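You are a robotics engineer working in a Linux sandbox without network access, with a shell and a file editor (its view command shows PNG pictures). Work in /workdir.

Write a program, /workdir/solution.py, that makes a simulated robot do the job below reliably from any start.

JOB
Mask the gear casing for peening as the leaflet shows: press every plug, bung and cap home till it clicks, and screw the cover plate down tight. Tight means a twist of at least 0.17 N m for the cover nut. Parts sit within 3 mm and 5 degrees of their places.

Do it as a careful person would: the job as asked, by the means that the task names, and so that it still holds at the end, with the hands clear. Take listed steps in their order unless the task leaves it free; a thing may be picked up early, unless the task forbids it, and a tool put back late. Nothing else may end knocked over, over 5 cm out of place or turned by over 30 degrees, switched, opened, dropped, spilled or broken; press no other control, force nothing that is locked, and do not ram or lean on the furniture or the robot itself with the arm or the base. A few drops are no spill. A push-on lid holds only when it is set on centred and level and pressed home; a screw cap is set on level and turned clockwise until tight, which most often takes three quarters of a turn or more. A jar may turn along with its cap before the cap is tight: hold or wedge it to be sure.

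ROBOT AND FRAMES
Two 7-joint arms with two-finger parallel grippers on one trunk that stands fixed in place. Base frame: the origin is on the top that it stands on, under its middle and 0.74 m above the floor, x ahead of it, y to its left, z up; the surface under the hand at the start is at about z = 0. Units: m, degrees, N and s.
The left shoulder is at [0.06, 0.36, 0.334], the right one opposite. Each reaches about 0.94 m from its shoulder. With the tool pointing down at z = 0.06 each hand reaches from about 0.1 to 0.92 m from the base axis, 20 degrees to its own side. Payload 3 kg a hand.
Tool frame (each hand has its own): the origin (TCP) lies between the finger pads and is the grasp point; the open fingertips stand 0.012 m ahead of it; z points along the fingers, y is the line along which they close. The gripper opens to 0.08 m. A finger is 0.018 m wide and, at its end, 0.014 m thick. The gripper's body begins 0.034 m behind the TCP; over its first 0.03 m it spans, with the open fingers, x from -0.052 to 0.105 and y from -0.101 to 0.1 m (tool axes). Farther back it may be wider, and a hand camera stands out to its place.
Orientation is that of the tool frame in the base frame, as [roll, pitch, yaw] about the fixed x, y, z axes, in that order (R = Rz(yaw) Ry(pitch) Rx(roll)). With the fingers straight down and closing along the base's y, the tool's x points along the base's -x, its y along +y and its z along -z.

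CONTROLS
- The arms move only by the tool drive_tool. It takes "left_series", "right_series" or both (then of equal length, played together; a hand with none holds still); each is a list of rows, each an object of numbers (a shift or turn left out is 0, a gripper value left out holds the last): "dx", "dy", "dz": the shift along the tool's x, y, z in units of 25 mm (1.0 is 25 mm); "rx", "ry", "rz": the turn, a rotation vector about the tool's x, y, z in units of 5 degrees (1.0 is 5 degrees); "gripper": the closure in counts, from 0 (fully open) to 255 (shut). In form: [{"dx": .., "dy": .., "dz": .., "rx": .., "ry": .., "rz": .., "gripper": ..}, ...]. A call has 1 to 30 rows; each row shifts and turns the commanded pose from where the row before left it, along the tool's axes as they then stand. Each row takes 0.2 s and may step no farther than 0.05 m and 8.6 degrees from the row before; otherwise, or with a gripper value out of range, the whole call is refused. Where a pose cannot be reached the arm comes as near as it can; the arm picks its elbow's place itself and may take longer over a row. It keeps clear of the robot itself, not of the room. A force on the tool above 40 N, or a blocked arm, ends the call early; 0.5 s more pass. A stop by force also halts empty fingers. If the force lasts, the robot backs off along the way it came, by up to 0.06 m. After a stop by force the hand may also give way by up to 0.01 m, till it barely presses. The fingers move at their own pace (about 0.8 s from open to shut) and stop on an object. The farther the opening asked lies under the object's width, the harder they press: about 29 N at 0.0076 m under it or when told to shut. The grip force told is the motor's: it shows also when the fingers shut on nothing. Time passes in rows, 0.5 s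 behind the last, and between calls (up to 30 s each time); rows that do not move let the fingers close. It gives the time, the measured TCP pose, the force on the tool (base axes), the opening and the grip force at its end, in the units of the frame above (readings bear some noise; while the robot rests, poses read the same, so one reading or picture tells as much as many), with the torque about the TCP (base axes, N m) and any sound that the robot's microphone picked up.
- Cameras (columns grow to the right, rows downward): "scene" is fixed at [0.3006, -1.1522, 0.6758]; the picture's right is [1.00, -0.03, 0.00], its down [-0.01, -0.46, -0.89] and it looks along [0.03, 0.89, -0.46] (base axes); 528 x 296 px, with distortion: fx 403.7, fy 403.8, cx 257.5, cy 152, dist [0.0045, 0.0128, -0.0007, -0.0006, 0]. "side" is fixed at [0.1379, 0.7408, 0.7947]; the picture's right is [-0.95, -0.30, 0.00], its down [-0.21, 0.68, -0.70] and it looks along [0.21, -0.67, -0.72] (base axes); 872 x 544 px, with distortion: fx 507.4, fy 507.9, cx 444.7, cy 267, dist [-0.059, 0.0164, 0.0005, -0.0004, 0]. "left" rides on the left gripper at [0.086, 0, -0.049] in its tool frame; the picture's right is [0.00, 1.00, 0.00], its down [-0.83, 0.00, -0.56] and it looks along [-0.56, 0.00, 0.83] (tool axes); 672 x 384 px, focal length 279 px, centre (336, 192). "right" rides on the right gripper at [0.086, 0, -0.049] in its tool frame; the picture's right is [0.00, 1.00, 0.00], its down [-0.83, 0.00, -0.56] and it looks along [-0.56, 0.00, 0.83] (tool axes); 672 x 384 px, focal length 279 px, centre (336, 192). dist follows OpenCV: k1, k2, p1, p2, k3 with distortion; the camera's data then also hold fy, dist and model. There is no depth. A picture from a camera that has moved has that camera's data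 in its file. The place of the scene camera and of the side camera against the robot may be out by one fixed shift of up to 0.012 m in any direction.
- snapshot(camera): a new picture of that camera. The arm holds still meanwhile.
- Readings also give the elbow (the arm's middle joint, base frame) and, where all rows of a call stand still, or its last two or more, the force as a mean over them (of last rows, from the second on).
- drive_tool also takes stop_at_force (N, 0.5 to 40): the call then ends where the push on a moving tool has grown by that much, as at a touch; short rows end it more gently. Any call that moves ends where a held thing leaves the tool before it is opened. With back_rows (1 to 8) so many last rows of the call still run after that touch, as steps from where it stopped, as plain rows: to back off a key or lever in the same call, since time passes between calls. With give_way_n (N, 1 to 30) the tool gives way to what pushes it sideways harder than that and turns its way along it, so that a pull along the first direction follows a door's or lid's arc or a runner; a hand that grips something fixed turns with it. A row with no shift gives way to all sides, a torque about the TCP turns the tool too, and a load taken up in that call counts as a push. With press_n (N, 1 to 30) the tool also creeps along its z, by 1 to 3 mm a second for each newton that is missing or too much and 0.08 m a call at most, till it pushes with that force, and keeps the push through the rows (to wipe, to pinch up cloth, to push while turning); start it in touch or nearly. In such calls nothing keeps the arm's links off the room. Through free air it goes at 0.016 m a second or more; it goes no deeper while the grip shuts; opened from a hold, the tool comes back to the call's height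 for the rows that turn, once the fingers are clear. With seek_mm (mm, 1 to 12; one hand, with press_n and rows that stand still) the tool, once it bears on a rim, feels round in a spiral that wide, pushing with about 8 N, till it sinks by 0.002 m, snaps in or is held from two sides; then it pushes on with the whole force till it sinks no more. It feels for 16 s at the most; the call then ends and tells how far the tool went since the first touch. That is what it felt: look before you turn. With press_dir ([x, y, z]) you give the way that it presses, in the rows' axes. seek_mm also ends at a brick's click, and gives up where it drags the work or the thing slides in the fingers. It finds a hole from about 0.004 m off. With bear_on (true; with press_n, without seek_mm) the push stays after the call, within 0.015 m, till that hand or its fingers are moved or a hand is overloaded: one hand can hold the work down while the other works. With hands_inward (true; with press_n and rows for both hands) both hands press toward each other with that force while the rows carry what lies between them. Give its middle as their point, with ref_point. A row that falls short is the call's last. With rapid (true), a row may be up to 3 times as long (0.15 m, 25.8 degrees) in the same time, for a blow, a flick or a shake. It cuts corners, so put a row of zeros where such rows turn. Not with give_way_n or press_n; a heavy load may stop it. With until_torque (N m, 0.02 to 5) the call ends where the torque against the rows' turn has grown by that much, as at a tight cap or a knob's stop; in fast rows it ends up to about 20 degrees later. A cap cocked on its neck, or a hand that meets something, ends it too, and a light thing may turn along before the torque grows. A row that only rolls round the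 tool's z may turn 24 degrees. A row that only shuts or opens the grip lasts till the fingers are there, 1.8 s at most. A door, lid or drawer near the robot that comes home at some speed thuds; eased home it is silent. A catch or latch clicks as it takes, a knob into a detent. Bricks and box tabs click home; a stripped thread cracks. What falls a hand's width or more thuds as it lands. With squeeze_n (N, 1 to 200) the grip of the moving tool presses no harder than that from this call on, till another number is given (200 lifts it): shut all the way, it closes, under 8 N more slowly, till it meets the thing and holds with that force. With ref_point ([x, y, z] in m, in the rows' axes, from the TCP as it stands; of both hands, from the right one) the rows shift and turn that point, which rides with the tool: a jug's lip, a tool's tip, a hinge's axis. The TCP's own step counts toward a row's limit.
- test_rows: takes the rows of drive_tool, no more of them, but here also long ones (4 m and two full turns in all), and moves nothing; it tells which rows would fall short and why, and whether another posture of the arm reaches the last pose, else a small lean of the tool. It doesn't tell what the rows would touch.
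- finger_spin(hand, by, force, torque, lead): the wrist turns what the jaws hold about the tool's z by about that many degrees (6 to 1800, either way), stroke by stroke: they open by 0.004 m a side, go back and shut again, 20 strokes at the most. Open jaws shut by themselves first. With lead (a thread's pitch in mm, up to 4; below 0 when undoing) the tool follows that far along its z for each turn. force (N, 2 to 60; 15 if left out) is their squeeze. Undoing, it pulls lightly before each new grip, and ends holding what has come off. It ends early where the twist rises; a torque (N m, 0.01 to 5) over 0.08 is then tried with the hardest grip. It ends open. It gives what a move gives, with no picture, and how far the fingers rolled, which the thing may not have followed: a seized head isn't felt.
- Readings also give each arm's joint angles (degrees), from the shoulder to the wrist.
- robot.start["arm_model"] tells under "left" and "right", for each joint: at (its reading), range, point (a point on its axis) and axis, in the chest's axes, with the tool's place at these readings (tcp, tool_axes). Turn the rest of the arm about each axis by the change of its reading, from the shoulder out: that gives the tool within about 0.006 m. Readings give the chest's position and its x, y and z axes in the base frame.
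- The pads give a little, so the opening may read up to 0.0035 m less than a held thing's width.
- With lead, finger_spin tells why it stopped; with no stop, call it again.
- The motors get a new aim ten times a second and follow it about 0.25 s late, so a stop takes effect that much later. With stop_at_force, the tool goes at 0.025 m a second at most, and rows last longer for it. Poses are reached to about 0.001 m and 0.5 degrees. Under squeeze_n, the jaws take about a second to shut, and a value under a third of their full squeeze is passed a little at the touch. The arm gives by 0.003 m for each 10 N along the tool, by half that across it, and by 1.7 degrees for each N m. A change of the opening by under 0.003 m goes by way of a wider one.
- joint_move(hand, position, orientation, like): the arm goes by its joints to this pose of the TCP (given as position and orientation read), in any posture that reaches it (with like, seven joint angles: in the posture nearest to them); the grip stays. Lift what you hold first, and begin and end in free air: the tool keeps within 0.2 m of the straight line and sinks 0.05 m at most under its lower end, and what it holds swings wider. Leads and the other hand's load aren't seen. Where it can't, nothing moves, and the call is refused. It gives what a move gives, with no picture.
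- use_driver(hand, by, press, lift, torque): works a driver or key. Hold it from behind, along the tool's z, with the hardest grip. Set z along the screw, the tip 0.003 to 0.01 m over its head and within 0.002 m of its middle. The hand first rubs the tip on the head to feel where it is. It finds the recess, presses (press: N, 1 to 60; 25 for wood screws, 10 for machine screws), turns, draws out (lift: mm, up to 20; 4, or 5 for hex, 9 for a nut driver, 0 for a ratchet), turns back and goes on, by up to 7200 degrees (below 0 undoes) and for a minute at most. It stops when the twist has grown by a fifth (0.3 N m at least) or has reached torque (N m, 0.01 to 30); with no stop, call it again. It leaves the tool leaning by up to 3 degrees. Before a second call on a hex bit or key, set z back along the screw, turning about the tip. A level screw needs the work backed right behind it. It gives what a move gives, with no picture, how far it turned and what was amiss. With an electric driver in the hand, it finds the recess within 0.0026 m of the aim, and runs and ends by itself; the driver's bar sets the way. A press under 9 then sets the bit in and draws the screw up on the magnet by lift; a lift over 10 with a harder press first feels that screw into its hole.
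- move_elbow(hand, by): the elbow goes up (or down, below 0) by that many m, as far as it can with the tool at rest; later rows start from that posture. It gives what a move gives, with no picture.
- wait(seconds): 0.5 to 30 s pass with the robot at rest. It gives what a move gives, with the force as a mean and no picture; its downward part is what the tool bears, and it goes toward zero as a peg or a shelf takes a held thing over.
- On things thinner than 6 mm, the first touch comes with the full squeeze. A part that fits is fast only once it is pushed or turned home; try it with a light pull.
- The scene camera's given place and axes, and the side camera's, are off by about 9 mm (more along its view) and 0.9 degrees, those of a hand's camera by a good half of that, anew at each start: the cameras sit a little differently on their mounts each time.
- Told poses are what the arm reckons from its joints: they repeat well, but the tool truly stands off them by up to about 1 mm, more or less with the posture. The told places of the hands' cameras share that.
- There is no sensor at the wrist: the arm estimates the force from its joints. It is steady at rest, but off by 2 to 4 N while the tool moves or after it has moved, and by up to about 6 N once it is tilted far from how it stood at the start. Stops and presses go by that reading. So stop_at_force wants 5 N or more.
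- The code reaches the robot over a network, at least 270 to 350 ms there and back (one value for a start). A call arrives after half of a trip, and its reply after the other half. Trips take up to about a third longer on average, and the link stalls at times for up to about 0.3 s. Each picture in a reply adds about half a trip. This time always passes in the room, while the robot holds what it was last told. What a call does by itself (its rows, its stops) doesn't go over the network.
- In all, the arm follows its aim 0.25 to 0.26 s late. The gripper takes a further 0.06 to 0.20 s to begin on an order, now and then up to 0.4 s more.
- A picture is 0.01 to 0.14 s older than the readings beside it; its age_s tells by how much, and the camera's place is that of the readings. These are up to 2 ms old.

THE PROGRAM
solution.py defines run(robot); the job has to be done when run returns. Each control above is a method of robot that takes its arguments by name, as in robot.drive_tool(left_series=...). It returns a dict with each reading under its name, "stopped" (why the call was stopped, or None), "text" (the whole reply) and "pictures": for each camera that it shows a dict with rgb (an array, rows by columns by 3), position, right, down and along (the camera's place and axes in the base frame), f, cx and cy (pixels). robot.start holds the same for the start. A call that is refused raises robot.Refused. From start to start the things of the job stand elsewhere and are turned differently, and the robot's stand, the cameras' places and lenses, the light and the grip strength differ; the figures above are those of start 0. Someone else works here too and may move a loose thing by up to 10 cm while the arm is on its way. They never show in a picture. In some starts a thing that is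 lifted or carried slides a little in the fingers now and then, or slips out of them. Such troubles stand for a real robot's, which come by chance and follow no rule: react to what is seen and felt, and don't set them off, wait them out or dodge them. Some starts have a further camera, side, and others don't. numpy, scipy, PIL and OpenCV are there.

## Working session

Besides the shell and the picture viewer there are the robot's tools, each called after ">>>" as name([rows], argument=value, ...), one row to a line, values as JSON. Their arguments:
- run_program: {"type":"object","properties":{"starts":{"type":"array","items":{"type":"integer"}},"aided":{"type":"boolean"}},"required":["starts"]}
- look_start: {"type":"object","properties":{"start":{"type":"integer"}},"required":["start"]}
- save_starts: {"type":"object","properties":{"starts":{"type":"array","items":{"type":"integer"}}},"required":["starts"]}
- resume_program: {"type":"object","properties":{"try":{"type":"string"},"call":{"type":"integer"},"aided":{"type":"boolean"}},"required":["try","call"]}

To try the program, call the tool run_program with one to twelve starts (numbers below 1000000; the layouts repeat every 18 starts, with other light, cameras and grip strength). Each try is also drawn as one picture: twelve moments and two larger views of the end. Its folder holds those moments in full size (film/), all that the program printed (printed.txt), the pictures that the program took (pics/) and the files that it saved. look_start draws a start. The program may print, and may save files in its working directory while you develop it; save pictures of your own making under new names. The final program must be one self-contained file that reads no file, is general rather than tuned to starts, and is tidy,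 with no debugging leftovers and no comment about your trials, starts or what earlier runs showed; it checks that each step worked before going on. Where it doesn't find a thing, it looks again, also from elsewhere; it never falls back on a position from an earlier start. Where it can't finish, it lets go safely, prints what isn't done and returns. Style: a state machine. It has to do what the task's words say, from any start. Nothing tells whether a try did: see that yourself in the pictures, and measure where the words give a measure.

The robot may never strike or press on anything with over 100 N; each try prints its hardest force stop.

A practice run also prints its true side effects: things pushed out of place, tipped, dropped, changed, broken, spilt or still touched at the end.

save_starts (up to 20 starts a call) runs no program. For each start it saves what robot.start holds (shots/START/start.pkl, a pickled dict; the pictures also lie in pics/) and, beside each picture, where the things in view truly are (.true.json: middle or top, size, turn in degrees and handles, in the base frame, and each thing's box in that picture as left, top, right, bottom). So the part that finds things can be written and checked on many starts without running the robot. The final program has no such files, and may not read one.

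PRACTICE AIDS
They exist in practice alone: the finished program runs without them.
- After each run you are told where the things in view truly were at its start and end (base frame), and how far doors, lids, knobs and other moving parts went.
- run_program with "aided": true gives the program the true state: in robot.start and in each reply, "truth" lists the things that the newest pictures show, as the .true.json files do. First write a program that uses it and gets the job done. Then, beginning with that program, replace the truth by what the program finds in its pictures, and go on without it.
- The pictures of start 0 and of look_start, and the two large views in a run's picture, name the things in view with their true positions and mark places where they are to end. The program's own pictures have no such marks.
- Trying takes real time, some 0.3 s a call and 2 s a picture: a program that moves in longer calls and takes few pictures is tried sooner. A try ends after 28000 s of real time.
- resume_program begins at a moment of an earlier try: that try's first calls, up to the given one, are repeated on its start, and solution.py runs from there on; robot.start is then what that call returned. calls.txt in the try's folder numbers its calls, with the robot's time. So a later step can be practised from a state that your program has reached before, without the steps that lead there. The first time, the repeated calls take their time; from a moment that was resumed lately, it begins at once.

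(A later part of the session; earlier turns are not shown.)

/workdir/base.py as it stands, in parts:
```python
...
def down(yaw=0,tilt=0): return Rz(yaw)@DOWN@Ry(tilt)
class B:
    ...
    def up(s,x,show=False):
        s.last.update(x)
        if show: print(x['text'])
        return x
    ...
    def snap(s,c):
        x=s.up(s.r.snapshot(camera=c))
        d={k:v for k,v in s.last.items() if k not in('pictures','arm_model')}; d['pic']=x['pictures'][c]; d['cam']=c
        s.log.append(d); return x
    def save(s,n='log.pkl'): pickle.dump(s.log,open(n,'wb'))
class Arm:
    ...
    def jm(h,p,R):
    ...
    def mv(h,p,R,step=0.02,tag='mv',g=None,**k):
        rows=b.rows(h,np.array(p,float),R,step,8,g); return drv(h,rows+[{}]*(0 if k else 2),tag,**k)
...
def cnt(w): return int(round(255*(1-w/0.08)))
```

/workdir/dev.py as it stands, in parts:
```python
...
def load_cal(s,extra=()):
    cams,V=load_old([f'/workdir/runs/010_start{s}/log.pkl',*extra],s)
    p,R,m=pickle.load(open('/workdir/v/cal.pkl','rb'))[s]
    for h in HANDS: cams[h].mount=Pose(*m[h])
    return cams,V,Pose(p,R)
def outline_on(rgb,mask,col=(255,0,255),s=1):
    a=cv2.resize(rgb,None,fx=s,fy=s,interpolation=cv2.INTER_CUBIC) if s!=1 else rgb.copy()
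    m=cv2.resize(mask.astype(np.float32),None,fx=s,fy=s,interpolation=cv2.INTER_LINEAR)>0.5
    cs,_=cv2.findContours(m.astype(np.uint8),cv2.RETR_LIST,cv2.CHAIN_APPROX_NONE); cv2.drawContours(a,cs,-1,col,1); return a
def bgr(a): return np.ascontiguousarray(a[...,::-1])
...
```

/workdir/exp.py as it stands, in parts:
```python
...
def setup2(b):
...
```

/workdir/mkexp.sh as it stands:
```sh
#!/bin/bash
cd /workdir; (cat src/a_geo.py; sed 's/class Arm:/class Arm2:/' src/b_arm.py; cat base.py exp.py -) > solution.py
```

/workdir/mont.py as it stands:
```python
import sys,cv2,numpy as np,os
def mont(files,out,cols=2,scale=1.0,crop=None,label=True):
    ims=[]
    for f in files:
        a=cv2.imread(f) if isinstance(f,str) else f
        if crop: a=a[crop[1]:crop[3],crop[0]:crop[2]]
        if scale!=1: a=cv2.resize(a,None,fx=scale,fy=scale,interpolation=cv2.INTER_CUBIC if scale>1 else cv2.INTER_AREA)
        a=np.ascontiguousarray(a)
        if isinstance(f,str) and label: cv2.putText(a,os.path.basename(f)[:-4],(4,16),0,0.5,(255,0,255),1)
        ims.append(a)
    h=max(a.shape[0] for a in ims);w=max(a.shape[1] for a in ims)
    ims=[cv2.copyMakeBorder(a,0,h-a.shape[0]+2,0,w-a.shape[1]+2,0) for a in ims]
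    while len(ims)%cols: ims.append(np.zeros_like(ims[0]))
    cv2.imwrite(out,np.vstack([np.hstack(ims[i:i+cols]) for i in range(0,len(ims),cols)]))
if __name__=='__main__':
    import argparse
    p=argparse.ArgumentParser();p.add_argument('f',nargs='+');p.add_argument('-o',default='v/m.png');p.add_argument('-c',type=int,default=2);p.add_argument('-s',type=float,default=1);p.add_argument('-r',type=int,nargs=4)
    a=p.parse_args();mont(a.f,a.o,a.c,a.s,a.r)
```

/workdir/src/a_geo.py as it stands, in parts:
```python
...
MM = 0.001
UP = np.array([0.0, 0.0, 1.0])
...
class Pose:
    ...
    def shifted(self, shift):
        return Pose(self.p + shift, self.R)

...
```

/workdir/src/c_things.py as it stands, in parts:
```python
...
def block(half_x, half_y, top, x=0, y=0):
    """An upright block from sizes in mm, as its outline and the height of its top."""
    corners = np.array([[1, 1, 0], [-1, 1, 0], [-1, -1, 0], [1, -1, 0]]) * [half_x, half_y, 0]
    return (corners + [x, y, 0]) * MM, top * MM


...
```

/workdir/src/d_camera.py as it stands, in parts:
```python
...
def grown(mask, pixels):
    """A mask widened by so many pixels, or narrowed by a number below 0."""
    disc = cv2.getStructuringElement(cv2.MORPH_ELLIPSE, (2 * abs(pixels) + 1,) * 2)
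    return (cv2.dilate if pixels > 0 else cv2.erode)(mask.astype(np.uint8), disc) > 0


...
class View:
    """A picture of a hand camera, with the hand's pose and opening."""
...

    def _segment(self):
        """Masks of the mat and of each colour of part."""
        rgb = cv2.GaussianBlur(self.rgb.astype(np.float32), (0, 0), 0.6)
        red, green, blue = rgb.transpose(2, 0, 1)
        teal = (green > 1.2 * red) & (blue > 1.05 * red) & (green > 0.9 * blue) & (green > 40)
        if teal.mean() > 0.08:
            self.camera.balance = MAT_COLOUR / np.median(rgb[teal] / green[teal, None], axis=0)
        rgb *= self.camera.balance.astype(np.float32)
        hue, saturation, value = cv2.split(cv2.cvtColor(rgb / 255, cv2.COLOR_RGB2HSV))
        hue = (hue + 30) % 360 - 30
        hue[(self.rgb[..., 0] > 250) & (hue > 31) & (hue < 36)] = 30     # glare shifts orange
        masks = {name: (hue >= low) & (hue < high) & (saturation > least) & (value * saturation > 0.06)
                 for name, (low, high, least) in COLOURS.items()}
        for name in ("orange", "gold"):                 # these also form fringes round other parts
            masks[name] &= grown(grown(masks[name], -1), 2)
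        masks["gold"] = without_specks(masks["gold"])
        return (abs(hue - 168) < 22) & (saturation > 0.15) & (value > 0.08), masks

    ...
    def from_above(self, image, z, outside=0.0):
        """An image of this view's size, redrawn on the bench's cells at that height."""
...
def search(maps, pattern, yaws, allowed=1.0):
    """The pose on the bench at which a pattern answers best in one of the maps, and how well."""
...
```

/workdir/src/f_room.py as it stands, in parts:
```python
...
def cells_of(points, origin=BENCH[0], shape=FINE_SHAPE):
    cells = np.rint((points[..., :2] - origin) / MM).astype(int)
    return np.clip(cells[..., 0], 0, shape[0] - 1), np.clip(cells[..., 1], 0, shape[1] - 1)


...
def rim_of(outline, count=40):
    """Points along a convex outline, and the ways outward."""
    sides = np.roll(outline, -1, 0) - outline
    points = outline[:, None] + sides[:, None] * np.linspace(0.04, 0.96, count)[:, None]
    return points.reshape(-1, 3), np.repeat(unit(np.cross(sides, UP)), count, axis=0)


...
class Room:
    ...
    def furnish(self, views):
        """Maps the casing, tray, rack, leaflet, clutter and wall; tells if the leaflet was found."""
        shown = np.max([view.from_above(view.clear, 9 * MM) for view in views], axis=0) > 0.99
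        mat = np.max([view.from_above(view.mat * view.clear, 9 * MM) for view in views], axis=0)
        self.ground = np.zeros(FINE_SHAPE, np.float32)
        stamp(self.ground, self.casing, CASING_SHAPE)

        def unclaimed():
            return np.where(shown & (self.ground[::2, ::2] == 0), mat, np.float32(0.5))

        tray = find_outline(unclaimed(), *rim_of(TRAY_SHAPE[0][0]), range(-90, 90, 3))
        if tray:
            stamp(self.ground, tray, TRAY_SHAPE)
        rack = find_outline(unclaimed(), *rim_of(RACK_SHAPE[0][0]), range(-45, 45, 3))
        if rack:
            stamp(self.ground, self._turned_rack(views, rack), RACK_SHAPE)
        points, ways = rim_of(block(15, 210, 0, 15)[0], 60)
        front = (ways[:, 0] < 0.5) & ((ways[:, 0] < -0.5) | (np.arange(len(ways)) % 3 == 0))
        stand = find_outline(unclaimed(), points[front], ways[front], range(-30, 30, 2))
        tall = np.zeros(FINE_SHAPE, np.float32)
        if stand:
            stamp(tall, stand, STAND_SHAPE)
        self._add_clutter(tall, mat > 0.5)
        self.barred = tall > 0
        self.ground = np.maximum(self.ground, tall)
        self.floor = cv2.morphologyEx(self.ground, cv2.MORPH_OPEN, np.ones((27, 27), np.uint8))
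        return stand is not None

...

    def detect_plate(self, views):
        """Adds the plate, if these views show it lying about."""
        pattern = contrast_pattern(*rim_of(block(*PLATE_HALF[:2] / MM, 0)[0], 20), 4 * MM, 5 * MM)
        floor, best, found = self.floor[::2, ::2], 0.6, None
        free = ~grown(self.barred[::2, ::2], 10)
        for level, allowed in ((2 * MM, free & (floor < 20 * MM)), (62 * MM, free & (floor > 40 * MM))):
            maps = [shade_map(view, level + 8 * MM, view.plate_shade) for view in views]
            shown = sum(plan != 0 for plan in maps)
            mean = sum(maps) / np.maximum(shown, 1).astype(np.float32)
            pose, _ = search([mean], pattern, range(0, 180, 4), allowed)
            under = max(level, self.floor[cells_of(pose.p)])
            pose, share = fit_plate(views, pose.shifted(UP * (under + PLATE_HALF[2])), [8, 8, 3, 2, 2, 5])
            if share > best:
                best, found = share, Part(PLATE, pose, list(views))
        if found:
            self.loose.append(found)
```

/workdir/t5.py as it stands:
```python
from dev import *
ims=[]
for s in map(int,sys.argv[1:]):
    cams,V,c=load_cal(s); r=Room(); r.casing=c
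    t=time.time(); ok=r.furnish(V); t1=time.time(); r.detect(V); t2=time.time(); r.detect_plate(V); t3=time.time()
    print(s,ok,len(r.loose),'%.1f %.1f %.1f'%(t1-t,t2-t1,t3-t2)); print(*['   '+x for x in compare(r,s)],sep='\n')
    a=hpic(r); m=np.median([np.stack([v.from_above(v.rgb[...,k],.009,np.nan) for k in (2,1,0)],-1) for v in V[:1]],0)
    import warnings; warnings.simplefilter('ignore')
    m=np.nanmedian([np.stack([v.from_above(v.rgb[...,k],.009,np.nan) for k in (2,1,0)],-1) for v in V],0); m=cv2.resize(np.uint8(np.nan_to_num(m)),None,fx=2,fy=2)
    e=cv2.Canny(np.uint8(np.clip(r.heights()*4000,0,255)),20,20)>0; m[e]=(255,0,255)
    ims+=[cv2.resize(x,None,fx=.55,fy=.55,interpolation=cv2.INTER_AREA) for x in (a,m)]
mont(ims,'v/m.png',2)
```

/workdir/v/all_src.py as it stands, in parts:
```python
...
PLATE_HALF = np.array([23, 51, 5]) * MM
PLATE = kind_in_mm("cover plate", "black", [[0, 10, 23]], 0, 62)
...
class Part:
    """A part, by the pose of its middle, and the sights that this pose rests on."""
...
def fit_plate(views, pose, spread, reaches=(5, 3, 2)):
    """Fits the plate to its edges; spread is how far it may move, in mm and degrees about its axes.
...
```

View /workdir/v/m.png

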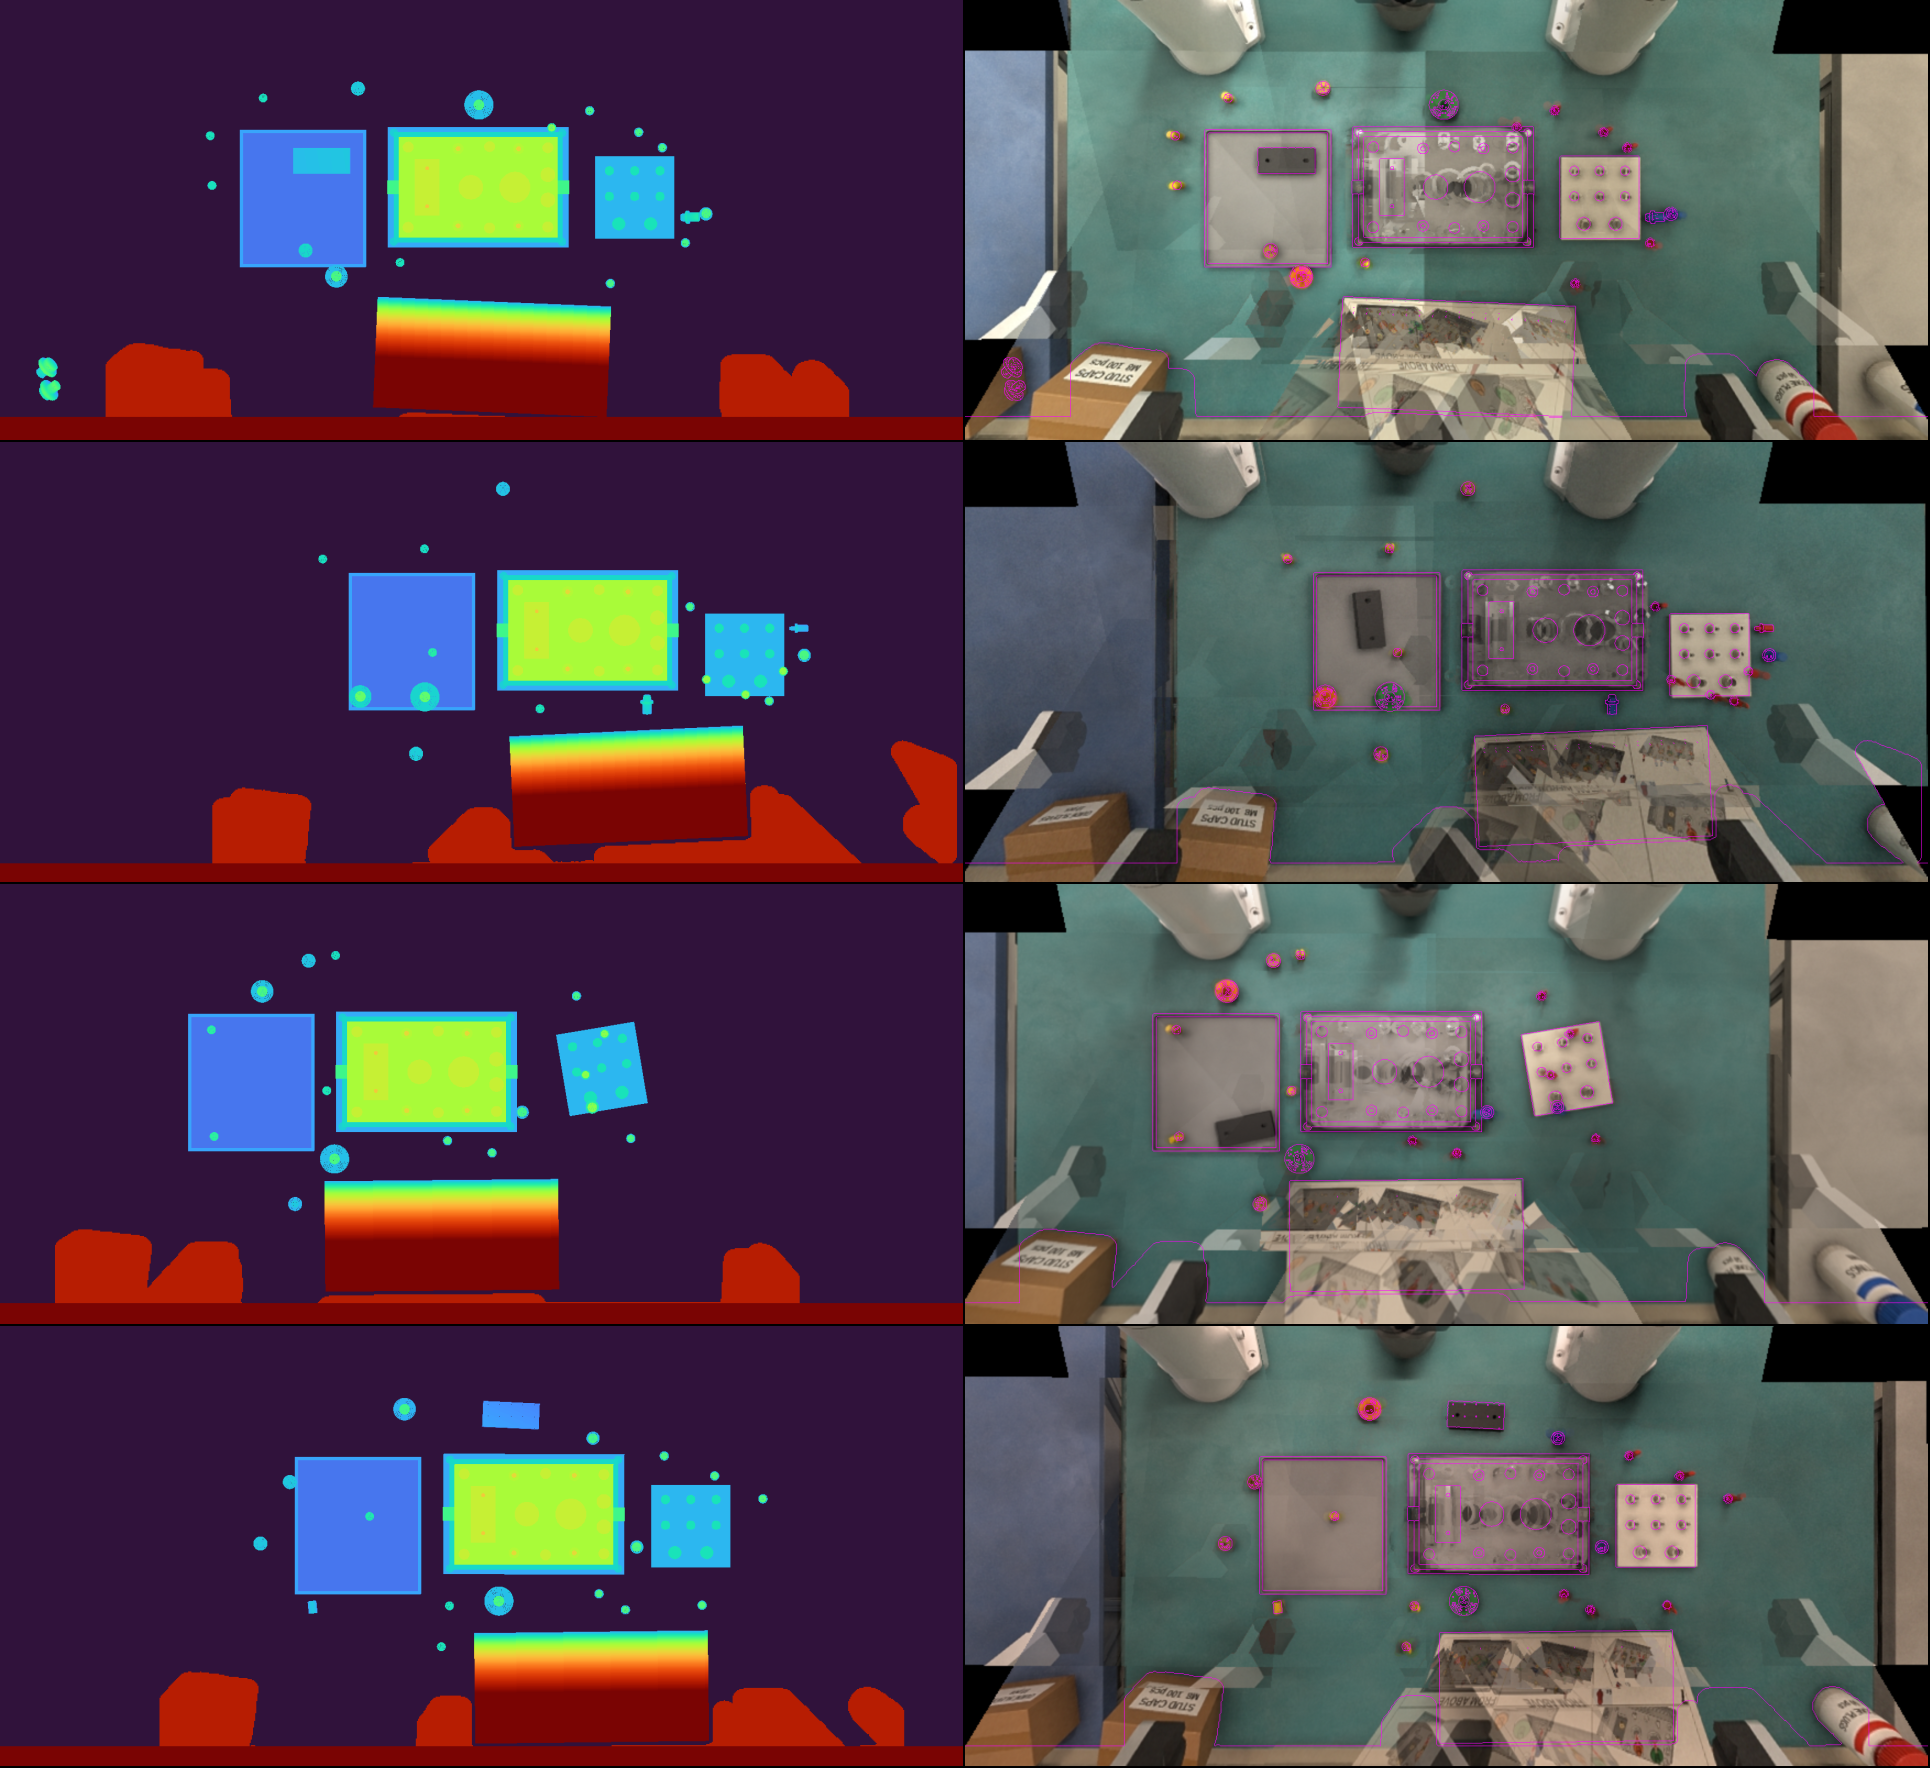

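```bash
cd /workdir; python3 - <<'E'
s=open('src/f_room.py').read()
a=s.index('    def detect_plate')
s=s[:a]+'''    def detect_plate(self, views):
        """Adds the plate, if these views show it lying on the bench or on the casing."""
        rim, ways = rim_of(block(*PLATE_HALF[:2] / MM, 0)[0], 20)
        pattern = (np.vstack([rim * 0.3, rim - ways * 5 * MM, rim + ways * 7 * MM]),
                   np.repeat([0.5, 0.5, -0.6], len(rim)) / len(rim))
        floor, best, found = self.floor[::2, ::2], 0.55, None
        free = ~grown(self.barred[::2, ::2], 8)
        for level, allowed in ((2 * MM, free & (floor < 15 * MM)), (62 * MM, free & (floor > 40 * MM))):
            black, shown = (sum(view.from_above(view.clear * mask(view), level + 8 * MM) for view in views)
                            for mask in (View.black, lambda view: 1))
            pose, score = search([black / np.maximum(shown, 1)], pattern, range(0, 180, 4), allowed)
            under = max(level, self.floor[cells_of(pose.p)])
            pose, share = fit_plate(views, pose.shifted(UP * (under + PLATE_HALF[2])), [8, 8, 2, 1, 1, 5])
            if score > 0.55 and share > best:
                best, found = share, Part(PLATE, pose, list(views))
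        if found:
            self.loose.append(found)
'''
s=s.replace('''        self.barred = tall > 0
''','''        self.barred = tall > 0
        beside = np.repeat((mat > 0.5).sum(0) < 25, 2)
        self.barred[:, beside] = True
''')
s=s.replace('if score > 0.55 and share > best:','print("plate",level,score,share,pose.p)\n            if score > 0.55 and share > best:')
open('src/f_room.py','w').write(s)
s=open('src/d_camera.py').read()
s=s.replace('''    def _segment(self):''','''    def black(self):
        """A mask of what is colourless and darker than the mat."""
        green = cv2.GaussianBlur(self.rgb[..., 1], (0, 0), 1.0)
        level = np.median(green[self.mat]) if self.mat.mean() > 0.02 else 100
        return (green < 0.92 * level) & ~self.mat & ~np.any(list(self.masks.values()), axis=0)

    def _segment(self):''')
open('src/d_camera.py','w').write(s)
E
python3 t5.py 0 2 3 5 6 8 13 17 | grep -v 'e\[ *[01]\.[0-9]* *[56]\.' | cut -c1-110; cat > t2.py <<'E'
from dev import *
ims=[]
for s in (2,3,5,8):
    cams,V,c=load_cal(s)
    for i in (0,2,5): ims.append(bgr(outline_on(V[i].rgb,V[i].black())))
mont(ims,'v/m2.png',3,.8)
E
python3 t2.py
```

```text
plate 0.002 0.8259090185165405 0.9198113207547169 [ 0.29 -0.22  0.01]
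plate 0.062 0.4956270158290863 0.3238095238095238 [ 0.34 -0.03  0.06]
0 True 17 2.2 4.6 1.4
   extra cover nut [ 455. -245.   11.] t0 n5
plate 0.002 0.8477895259857178 0.9806201550387597 [ 0.32 -0.07  0.01]
plate 0.062 0.5210901498794556 0.07547169811320754 [0.35 0.33 0.07]
2 True 17 2.2 3.4 1.4
   extra cover nut [566. -44.   9.] t1 n4
plate 0.002 0.7865545749664307 0.14583333333333334 [ 0.03 -0.01  0.01]
plate 0.062 0.4966581463813782 0.038135593220338986 [0.3  0.19 0.07]
3 True 16 2.1 3.9 1.4
   MISS cover plate [0.242, -0.143, 0.009] t0
   small plug [0.187, 0.179, 0.027] e[ 2.7 -3.2 -1.5] t0/1 n5
   small plug [0.203, 0.464, 0.017] e[ 2.8 -2.4 -1.2] t0/1 n3
   small plug [0.157, 0.1, 0.017] e[ 2.5 -3.2 -1.2] t0/1 n4
   small plug [0.464, 0.39, 0.017] e[ 3.4 -2.9 -0.6] t0/0 n4
   small plug [0.411, 0.429, 0.017] e[ 3.4 -2.8 -0.4] t0/0 n3
   small plug [0.222, 0.297, 0.017] e[ 2.7 -3.  -1.2] t0/0 n4
   wide plug [0.334, 0.348, 0.029] e[ 3.1 -3.1 -1.3] t0/1 n5
   wide plug [0.403, 0.479, 0.017] e[ 3.3 -2.7 -1.3] t0/1 n4
   large bung [0.335, -0.369, 0.017] e[ 3.3 -3.8 -0.6] t0/0 n4
   small bung [0.326, -0.189, 0.021] e[ 3.2 -3.5 -0.7] t0/0 n6
   stud cap [0.433, 0.122, 0.011] e[ 2.7 -3.8  0.5] t0/1 n6
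   stud cap [0.465, -0.167, 0.011] e[ 3.  -2.8  0.4] t0/1 n5
   stud cap [0.081, -0.043, 0.011] e[ 2.2 -3.  -0.3] t0/0 n2
   stud cap [0.333, -0.096, 0.015] e[ 3.  -3.2  0.4] t0/1 n6
   cover nut [0.575, -0.256, 0.008] e[ 3.4 -4.   1. ] t0/1 n3
   extra cover nut [ 404. -102.   12.] t2 n6
plate 0.002 0.8884278535842896 0.823076923076923 [ 0.31 -0.12  0.01]
plate 0.062 0.5156764388084412 0.13008130081300814 [0.35 0.24 0.07]
5 True 17 2.1 3.1 1.4
   large bung [0.165, 0.005, 0.017] e[ 3.5  0.5 -1.7] t0/0 n5
   stud cap [0.146, -0.089, 0.011] e[ 3.3  0.6 -1.5] t0/0 n3
   cover nut [0.394, -0.302, 0.008] e[ 3.5 -0.3 -0.6] t0/0 n3
   extra cover nut [505.  66.   8.] t1 n5
plate 0.002 0.790631115436554 0.20833333333333334 [0.03 0.   0.01]
plate 0.062 0.5144239068031311 0.02040816326530612 [0.34 0.04 0.07]
6 True 16 2.1 3.1 1.4
   MISS cover plate [0.443, -0.296, 0.009] t0
   cover nut [0.576, -0.268, 0.008] e[ 5.4  4.2 -0.2] t0/180 n2
   extra cover nut [ 139. -239.    7.] t0 n3
plate 0.002 0.8234344720840454 0.9125 [ 0.3  -0.3   0.01]
plate 0.062 0.4833413362503052 0.14285714285714285 [0.35 0.14 0.07]
8 True 17 2.2 3.1 1.3
   small plug [0.385, 0.287, 0.029] e[ 3.7 -1.  -0.9] t0/1 n5
   small plug [0.209, 0.275, 0.017] e[ 3.1 -0.5 -2. ] t0/0 n4
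   small plug [0.508, 0.303, 0.017] e[ 3.5 -0.7 -0.1] t0/0 n3
   small plug [0.249, 0.477, 0.017] e[ 3.4 -0.6 -1.7] t0/1 n3
   cover nut [0.225, -0.315, 0.01] e[ 2.3 -1.2 -1.6] t23/1 n3
   extra cover nut [ 547. -209.    9.] t1 n3
plate 0.002 0.9713324308395386 0.9267015706806283 [0.16 0.13 0.  ]
plate 0.062 0.5146432518959045 0.1349206349206349 [0.34 0.24 0.07]
13 True 17 2.1 3.8 1.6
   cover plate [0.161, 0.126, 0.005] e[ 0.6  2.6 -2.5] t0/2 n8
   extra cover nut [ 283. -274.    8.] t1 n3
plate 0.002 0.9975668787956238 1.0 [ 0.51 -0.53  0.01]
plate 0.062 0.5190764665603638 0.07222222222222222 [0.34 0.03 0.06]
17 True 17 2.4 4.5 1.6
   cover plate [0.505, -0.528, 0.005] e[ 3.7 -2.5  0.7] t0/2 n8
   large bung [0.274, -0.343, 0.021] e[ 2.6 -1.6 -1.6] t0/0 n3
   stud cap [0.212, -0.493, 0.011] e[ 2.7 -2.4 -1.4] t0/0 n2
   extra cover nut [ 452. -384.   12.] t1 n3
```

View /workdir/v/m2.png

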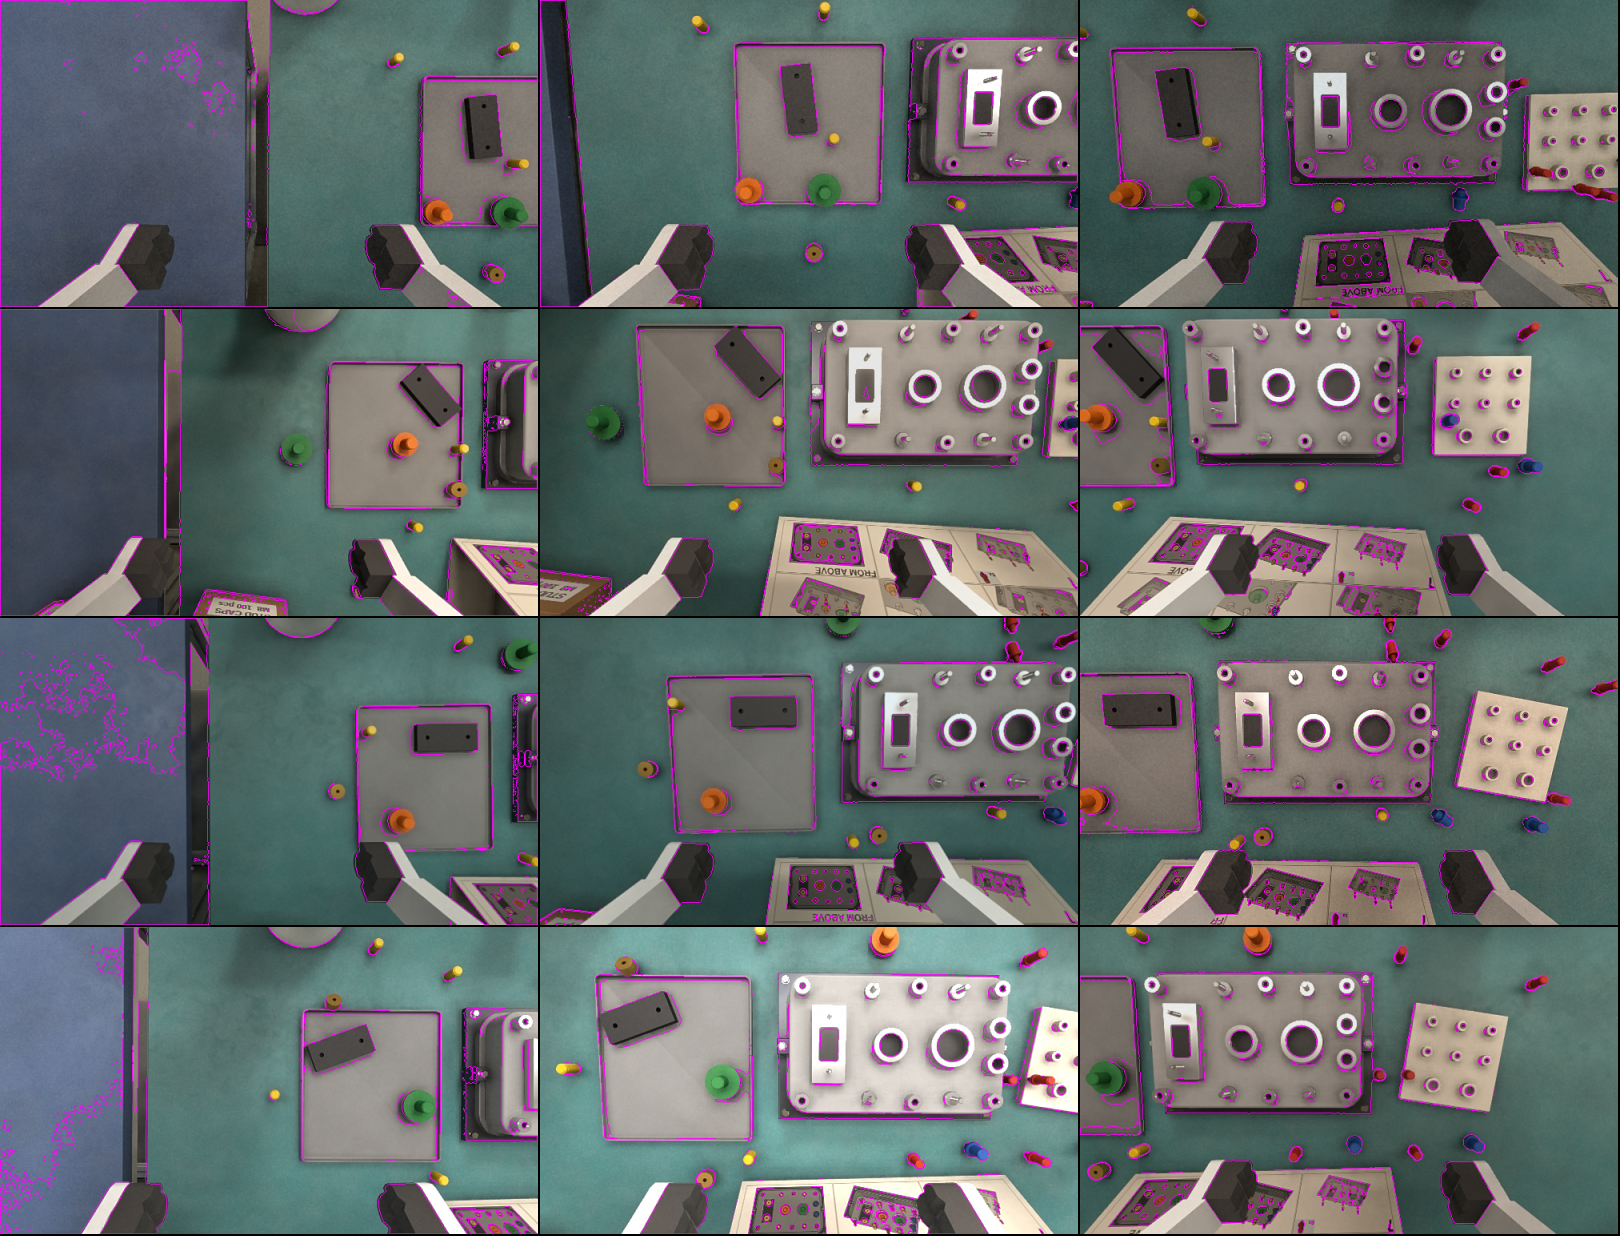

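```bash
cd /workdir; ./mkexp.sh <<'E'
def run(robot):
    b=B(robot); setup2(b)
    def shot(h): b.up(robot.wait(seconds=0.5)); b.snap(h)
    b.jm('right',[0.40,-0.06,0.27],down(0,0))
    b.jm('left',[0.40,0.17,0.36],down(-90,-56)); shot('left')
    b.jm('right',[0.40,-0.06,0.27],down(90,0)); shot('left')
    b.up(robot.drive_tool(right_series=[{'gripper':cnt(0.025)}])); shot('left')
    b.jm('right',[0.40,-0.06,0.27],down(-90,0)); shot('left')
    b.jm('right',[0.40,-0.03,0.33],down(90,-85)); shot('left')
    b.jm('left',[0.35,0.45,0.3],down(0,0))
    b.jm('right',[0.40,-0.2,0.3],down(0,0))
    p=np.array([0.509,-0.233,0.0])
    for yaw,z,t in((0,0.08,0),(0,0.05,-20),(90,0.07,0),(-90,0.07,0),(150,0.07,0)):
        b.jm('right',p+[0,0,0.15],down(yaw,t),0.1); b.mv('right',p+[0,0,z],down(yaw,t)); shot('right'); b.mv('right',p+[0,0,0.15],down(yaw,t))
    b.save()
E
grep -A17 '^--- 13' all.txt | grep cap
```

```text
   stud cap [0.344, -0.13, 0.015]  -29.0 0 [0.004, 0.026] 
   stud cap [0.507, 0.015, 0.011]  102.0 0 [0.0, 0.022] 
   stud cap [0.509, -0.233, 0.007]  93.0 88 [-0.003, 0.017] 
   stud cap [0.58, 0.0, 0.011]  -45.0 0 [0.0, 0.022] 
```

>>> run_program(starts=[13])

```text
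start 13: the program ran to its end; ended at 91 s after 43 calls; force stops 0; side effects: none; picture: runs/011_start13/film.png
truly, at the start (base frame, m): cover plate middle [0.161, 0.126, 0.005], turned 177.0 degrees; small plug middle [0.514, 0.335, 0.017], turned -27.0 degrees; small plug middle [0.234, 0.406, 0.017], turned -82.0 degrees; small plug middle [0.485, 0.287, 0.017], turned -82.0 degrees; small plug middle [0.312, 0.586, 0.017], turned 117.0 degrees; small plug middle [0.506, 0.475, 0.017], turned 38.0 degrees; small plug middle [0.27, 0.498, 0.017], turned 124.0 degrees; wide plug middle [0.202, 0.276, 0.017], turned -61.0 degrees; wide plug middle [0.4, 0.356, 0.017], turned 28.0 degrees; large bung middle [0.498, 0.105, 0.017], turned 165.0 degrees; small bung middle [0.149, -0.066, 0.017], turned 49.0 degrees; stud cap middle [0.58, 0.0, 0.011], turned -45.0 degrees; stud cap middle [0.509, -0.233, 0.007], turned 93.0 degrees; stud cap middle [0.507, 0.015, 0.011], turned 102.0 degrees; stud cap middle [0.344, -0.13, 0.015], turned -29.0 degrees; cover nut middle [0.393, -0.328, 0.008], turned 70.0 degrees
truly, at the end (base frame, m): cover plate middle [0.161, 0.126, 0.005], turned 177.0 degrees; small plug middle [0.514, 0.335, 0.017], turned -27.0 degrees; small plug middle [0.234, 0.406, 0.017], turned -82.0 degrees; small plug middle [0.485, 0.287, 0.017], turned -82.0 degrees; small plug middle [0.312, 0.586, 0.017], turned 117.0 degrees; small plug middle [0.506, 0.475, 0.017], turned 38.0 degrees; small plug middle [0.27, 0.498, 0.017], turned 124.0 degrees; wide plug middle [0.202, 0.276, 0.017], turned -61.0 degrees; wide plug middle [0.4, 0.356, 0.017], turned 28.0 degrees; large bung middle [0.498, 0.105, 0.017],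 turned 165.0 degrees; small bung middle [0.149, -0.066, 0.017], turned 49.0 degrees; stud cap middle [0.58, 0.0, 0.011], turned -45.0 degrees; stud cap middle [0.509, -0.233, 0.007], turned 93.0 degrees; stud cap middle [0.507, 0.015, 0.011], turned 102.0 degrees; stud cap middle [0.344, -0.13, 0.015], turned -29.0 degrees; cover nut middle [0.393, -0.328, 0.008], turned 70.0 degrees
jm right [ 0.4  -0.06  0.27] None [ 39. -11.   2. 141.   1.  50.  41.] [38.5, -11.6, 2.9, 141.6, 0.7, 49.9, 40.8] 2.0
jm left [0.4  0.17 0.36] None [   5.  -33.    3.  156.   65.   68. -115.] [6.9, -33.4, 1.3, 156.0, 64.1, 66.9, -114.8] 5.8
jm right [ 0.4  -0.06  0.27] None [ 39. -11.   2. 141.   1.  50. -49.] [40.8, -11.4, 0.5, 141.3, 0.3, 50.2, -48.9] 10.8
jm right [ 0.4  -0.06  0.27] None [-32. -35.  70. 139.  38.  60. 103.] [-31.0, -33.4, 69.2, 139.4, 36.6, 59.5, 104.0] 20.9
jm right [ 0.4  -0.03  0.33] None [   6.  -14.   18.  154.  108.   75. -141.] [6.3, -14.3, 17.7, 154.2, 107.5, 74.7, -140.8] 29.7
jm left [0.35 0.45 0.3 ] None [-17. -44.  -0. 163.  -0.  61. -17.] [-16.5, -44.3, -0.8, 162.9, -0.6, 61.3, -16.8] 34.9
jm right [ 0.4 -0.2  0.3] None [ 25. -28.   0. 152.   0.  56.  25.] [25.4, -28.3, -0.2, 152.0, 0.3, 56.4, 25.0] 39.9
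jm right [ 0.509 -0.233  0.15 ] None [ 23.   5.  -7. 144.   1.  31.  15.] [21.3, 4.7, -5.4, 143.9, 1.2, 31.3, 14.7] 41.9
mv 509.3 -233.3 79.6 y -179.9 q7 13.9 F -0.5 1.0 -0.6 Tz 0.06 g 25.2
mv 508.6 -233.4 150.0 y 179.6 q7 15.3 F 0.2 -0.5 -1.2 Tz -0.18 g 25.2
jm right [ 0.509 -0.233  0.15 ] None [ 10.   4.   0. 153. -42.   5.  51.] [11.6, 3.7, -1.6, 152.7, -43.3, 5.0, 52.4] 50.0
mv 508.7 -233.5 50.5 y 179.9 q7 116.6 F -0.6 -0.4 -0.1 Tz -0.18 g 25.2
mv 508.7 -232.8 149.5 y -179.9 q7 50.4 F 0.2 0.0 -1.6 Tz -0.17 g 25.2
jm right [ 0.509 -0.233  0.15 ] None [  5.   5.  10. 144.  -2.  31. -73.] [-1.0, 5.0, 16.4, 143.8, -2.9, 31.7, -72.1] 60.4
mv 509.3 -232.3 70.8 y -90.1 q7 -69.5 F -0.6 0.6 -0.7 Tz 0.06 g 25.2
mv 509.1 -232.6 149.7 y -90.0 q7 -72.7 F -0.3 0.3 -1.5 Tz -0.22 g 25.2
jm right [ 0.509 -0.233  0.15 ] None [ 23.   5.  -7. 144.   1.  31. 105.] [15.3, 4.8, 0.5, 143.9, -0.1, 31.2, 105.9] 71.6
mv 508.5 -232.9 70.5 y 90.0 q7 106.1 F 0.9 -0.2 -1.7 Tz -0.05 g 25.2
mv 508.9 -232.9 150.0 y 90.0 q7 105.6 F 0.2 0.7 -0.6 Tz -0.17 g 25.2
jm right [ 0.509 -0.233  0.15 ] None [  23.    5.   -7.  144.    1.   31. -135.] [16.3, 4.9, -0.4, 143.8, -0.4, 31.4, -133.9] 84.3
mv 508.7 -233.0 70.7 y -30.0 q7 -137.4 F 0.3 0.7 -0.6 Tz 0.13 g 25.2
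mv 508.8 -233.3 149.4 y -29.9 q7 -134.4 F -1.1 1.1 -0.8 Tz -0.14 g 25.2
```

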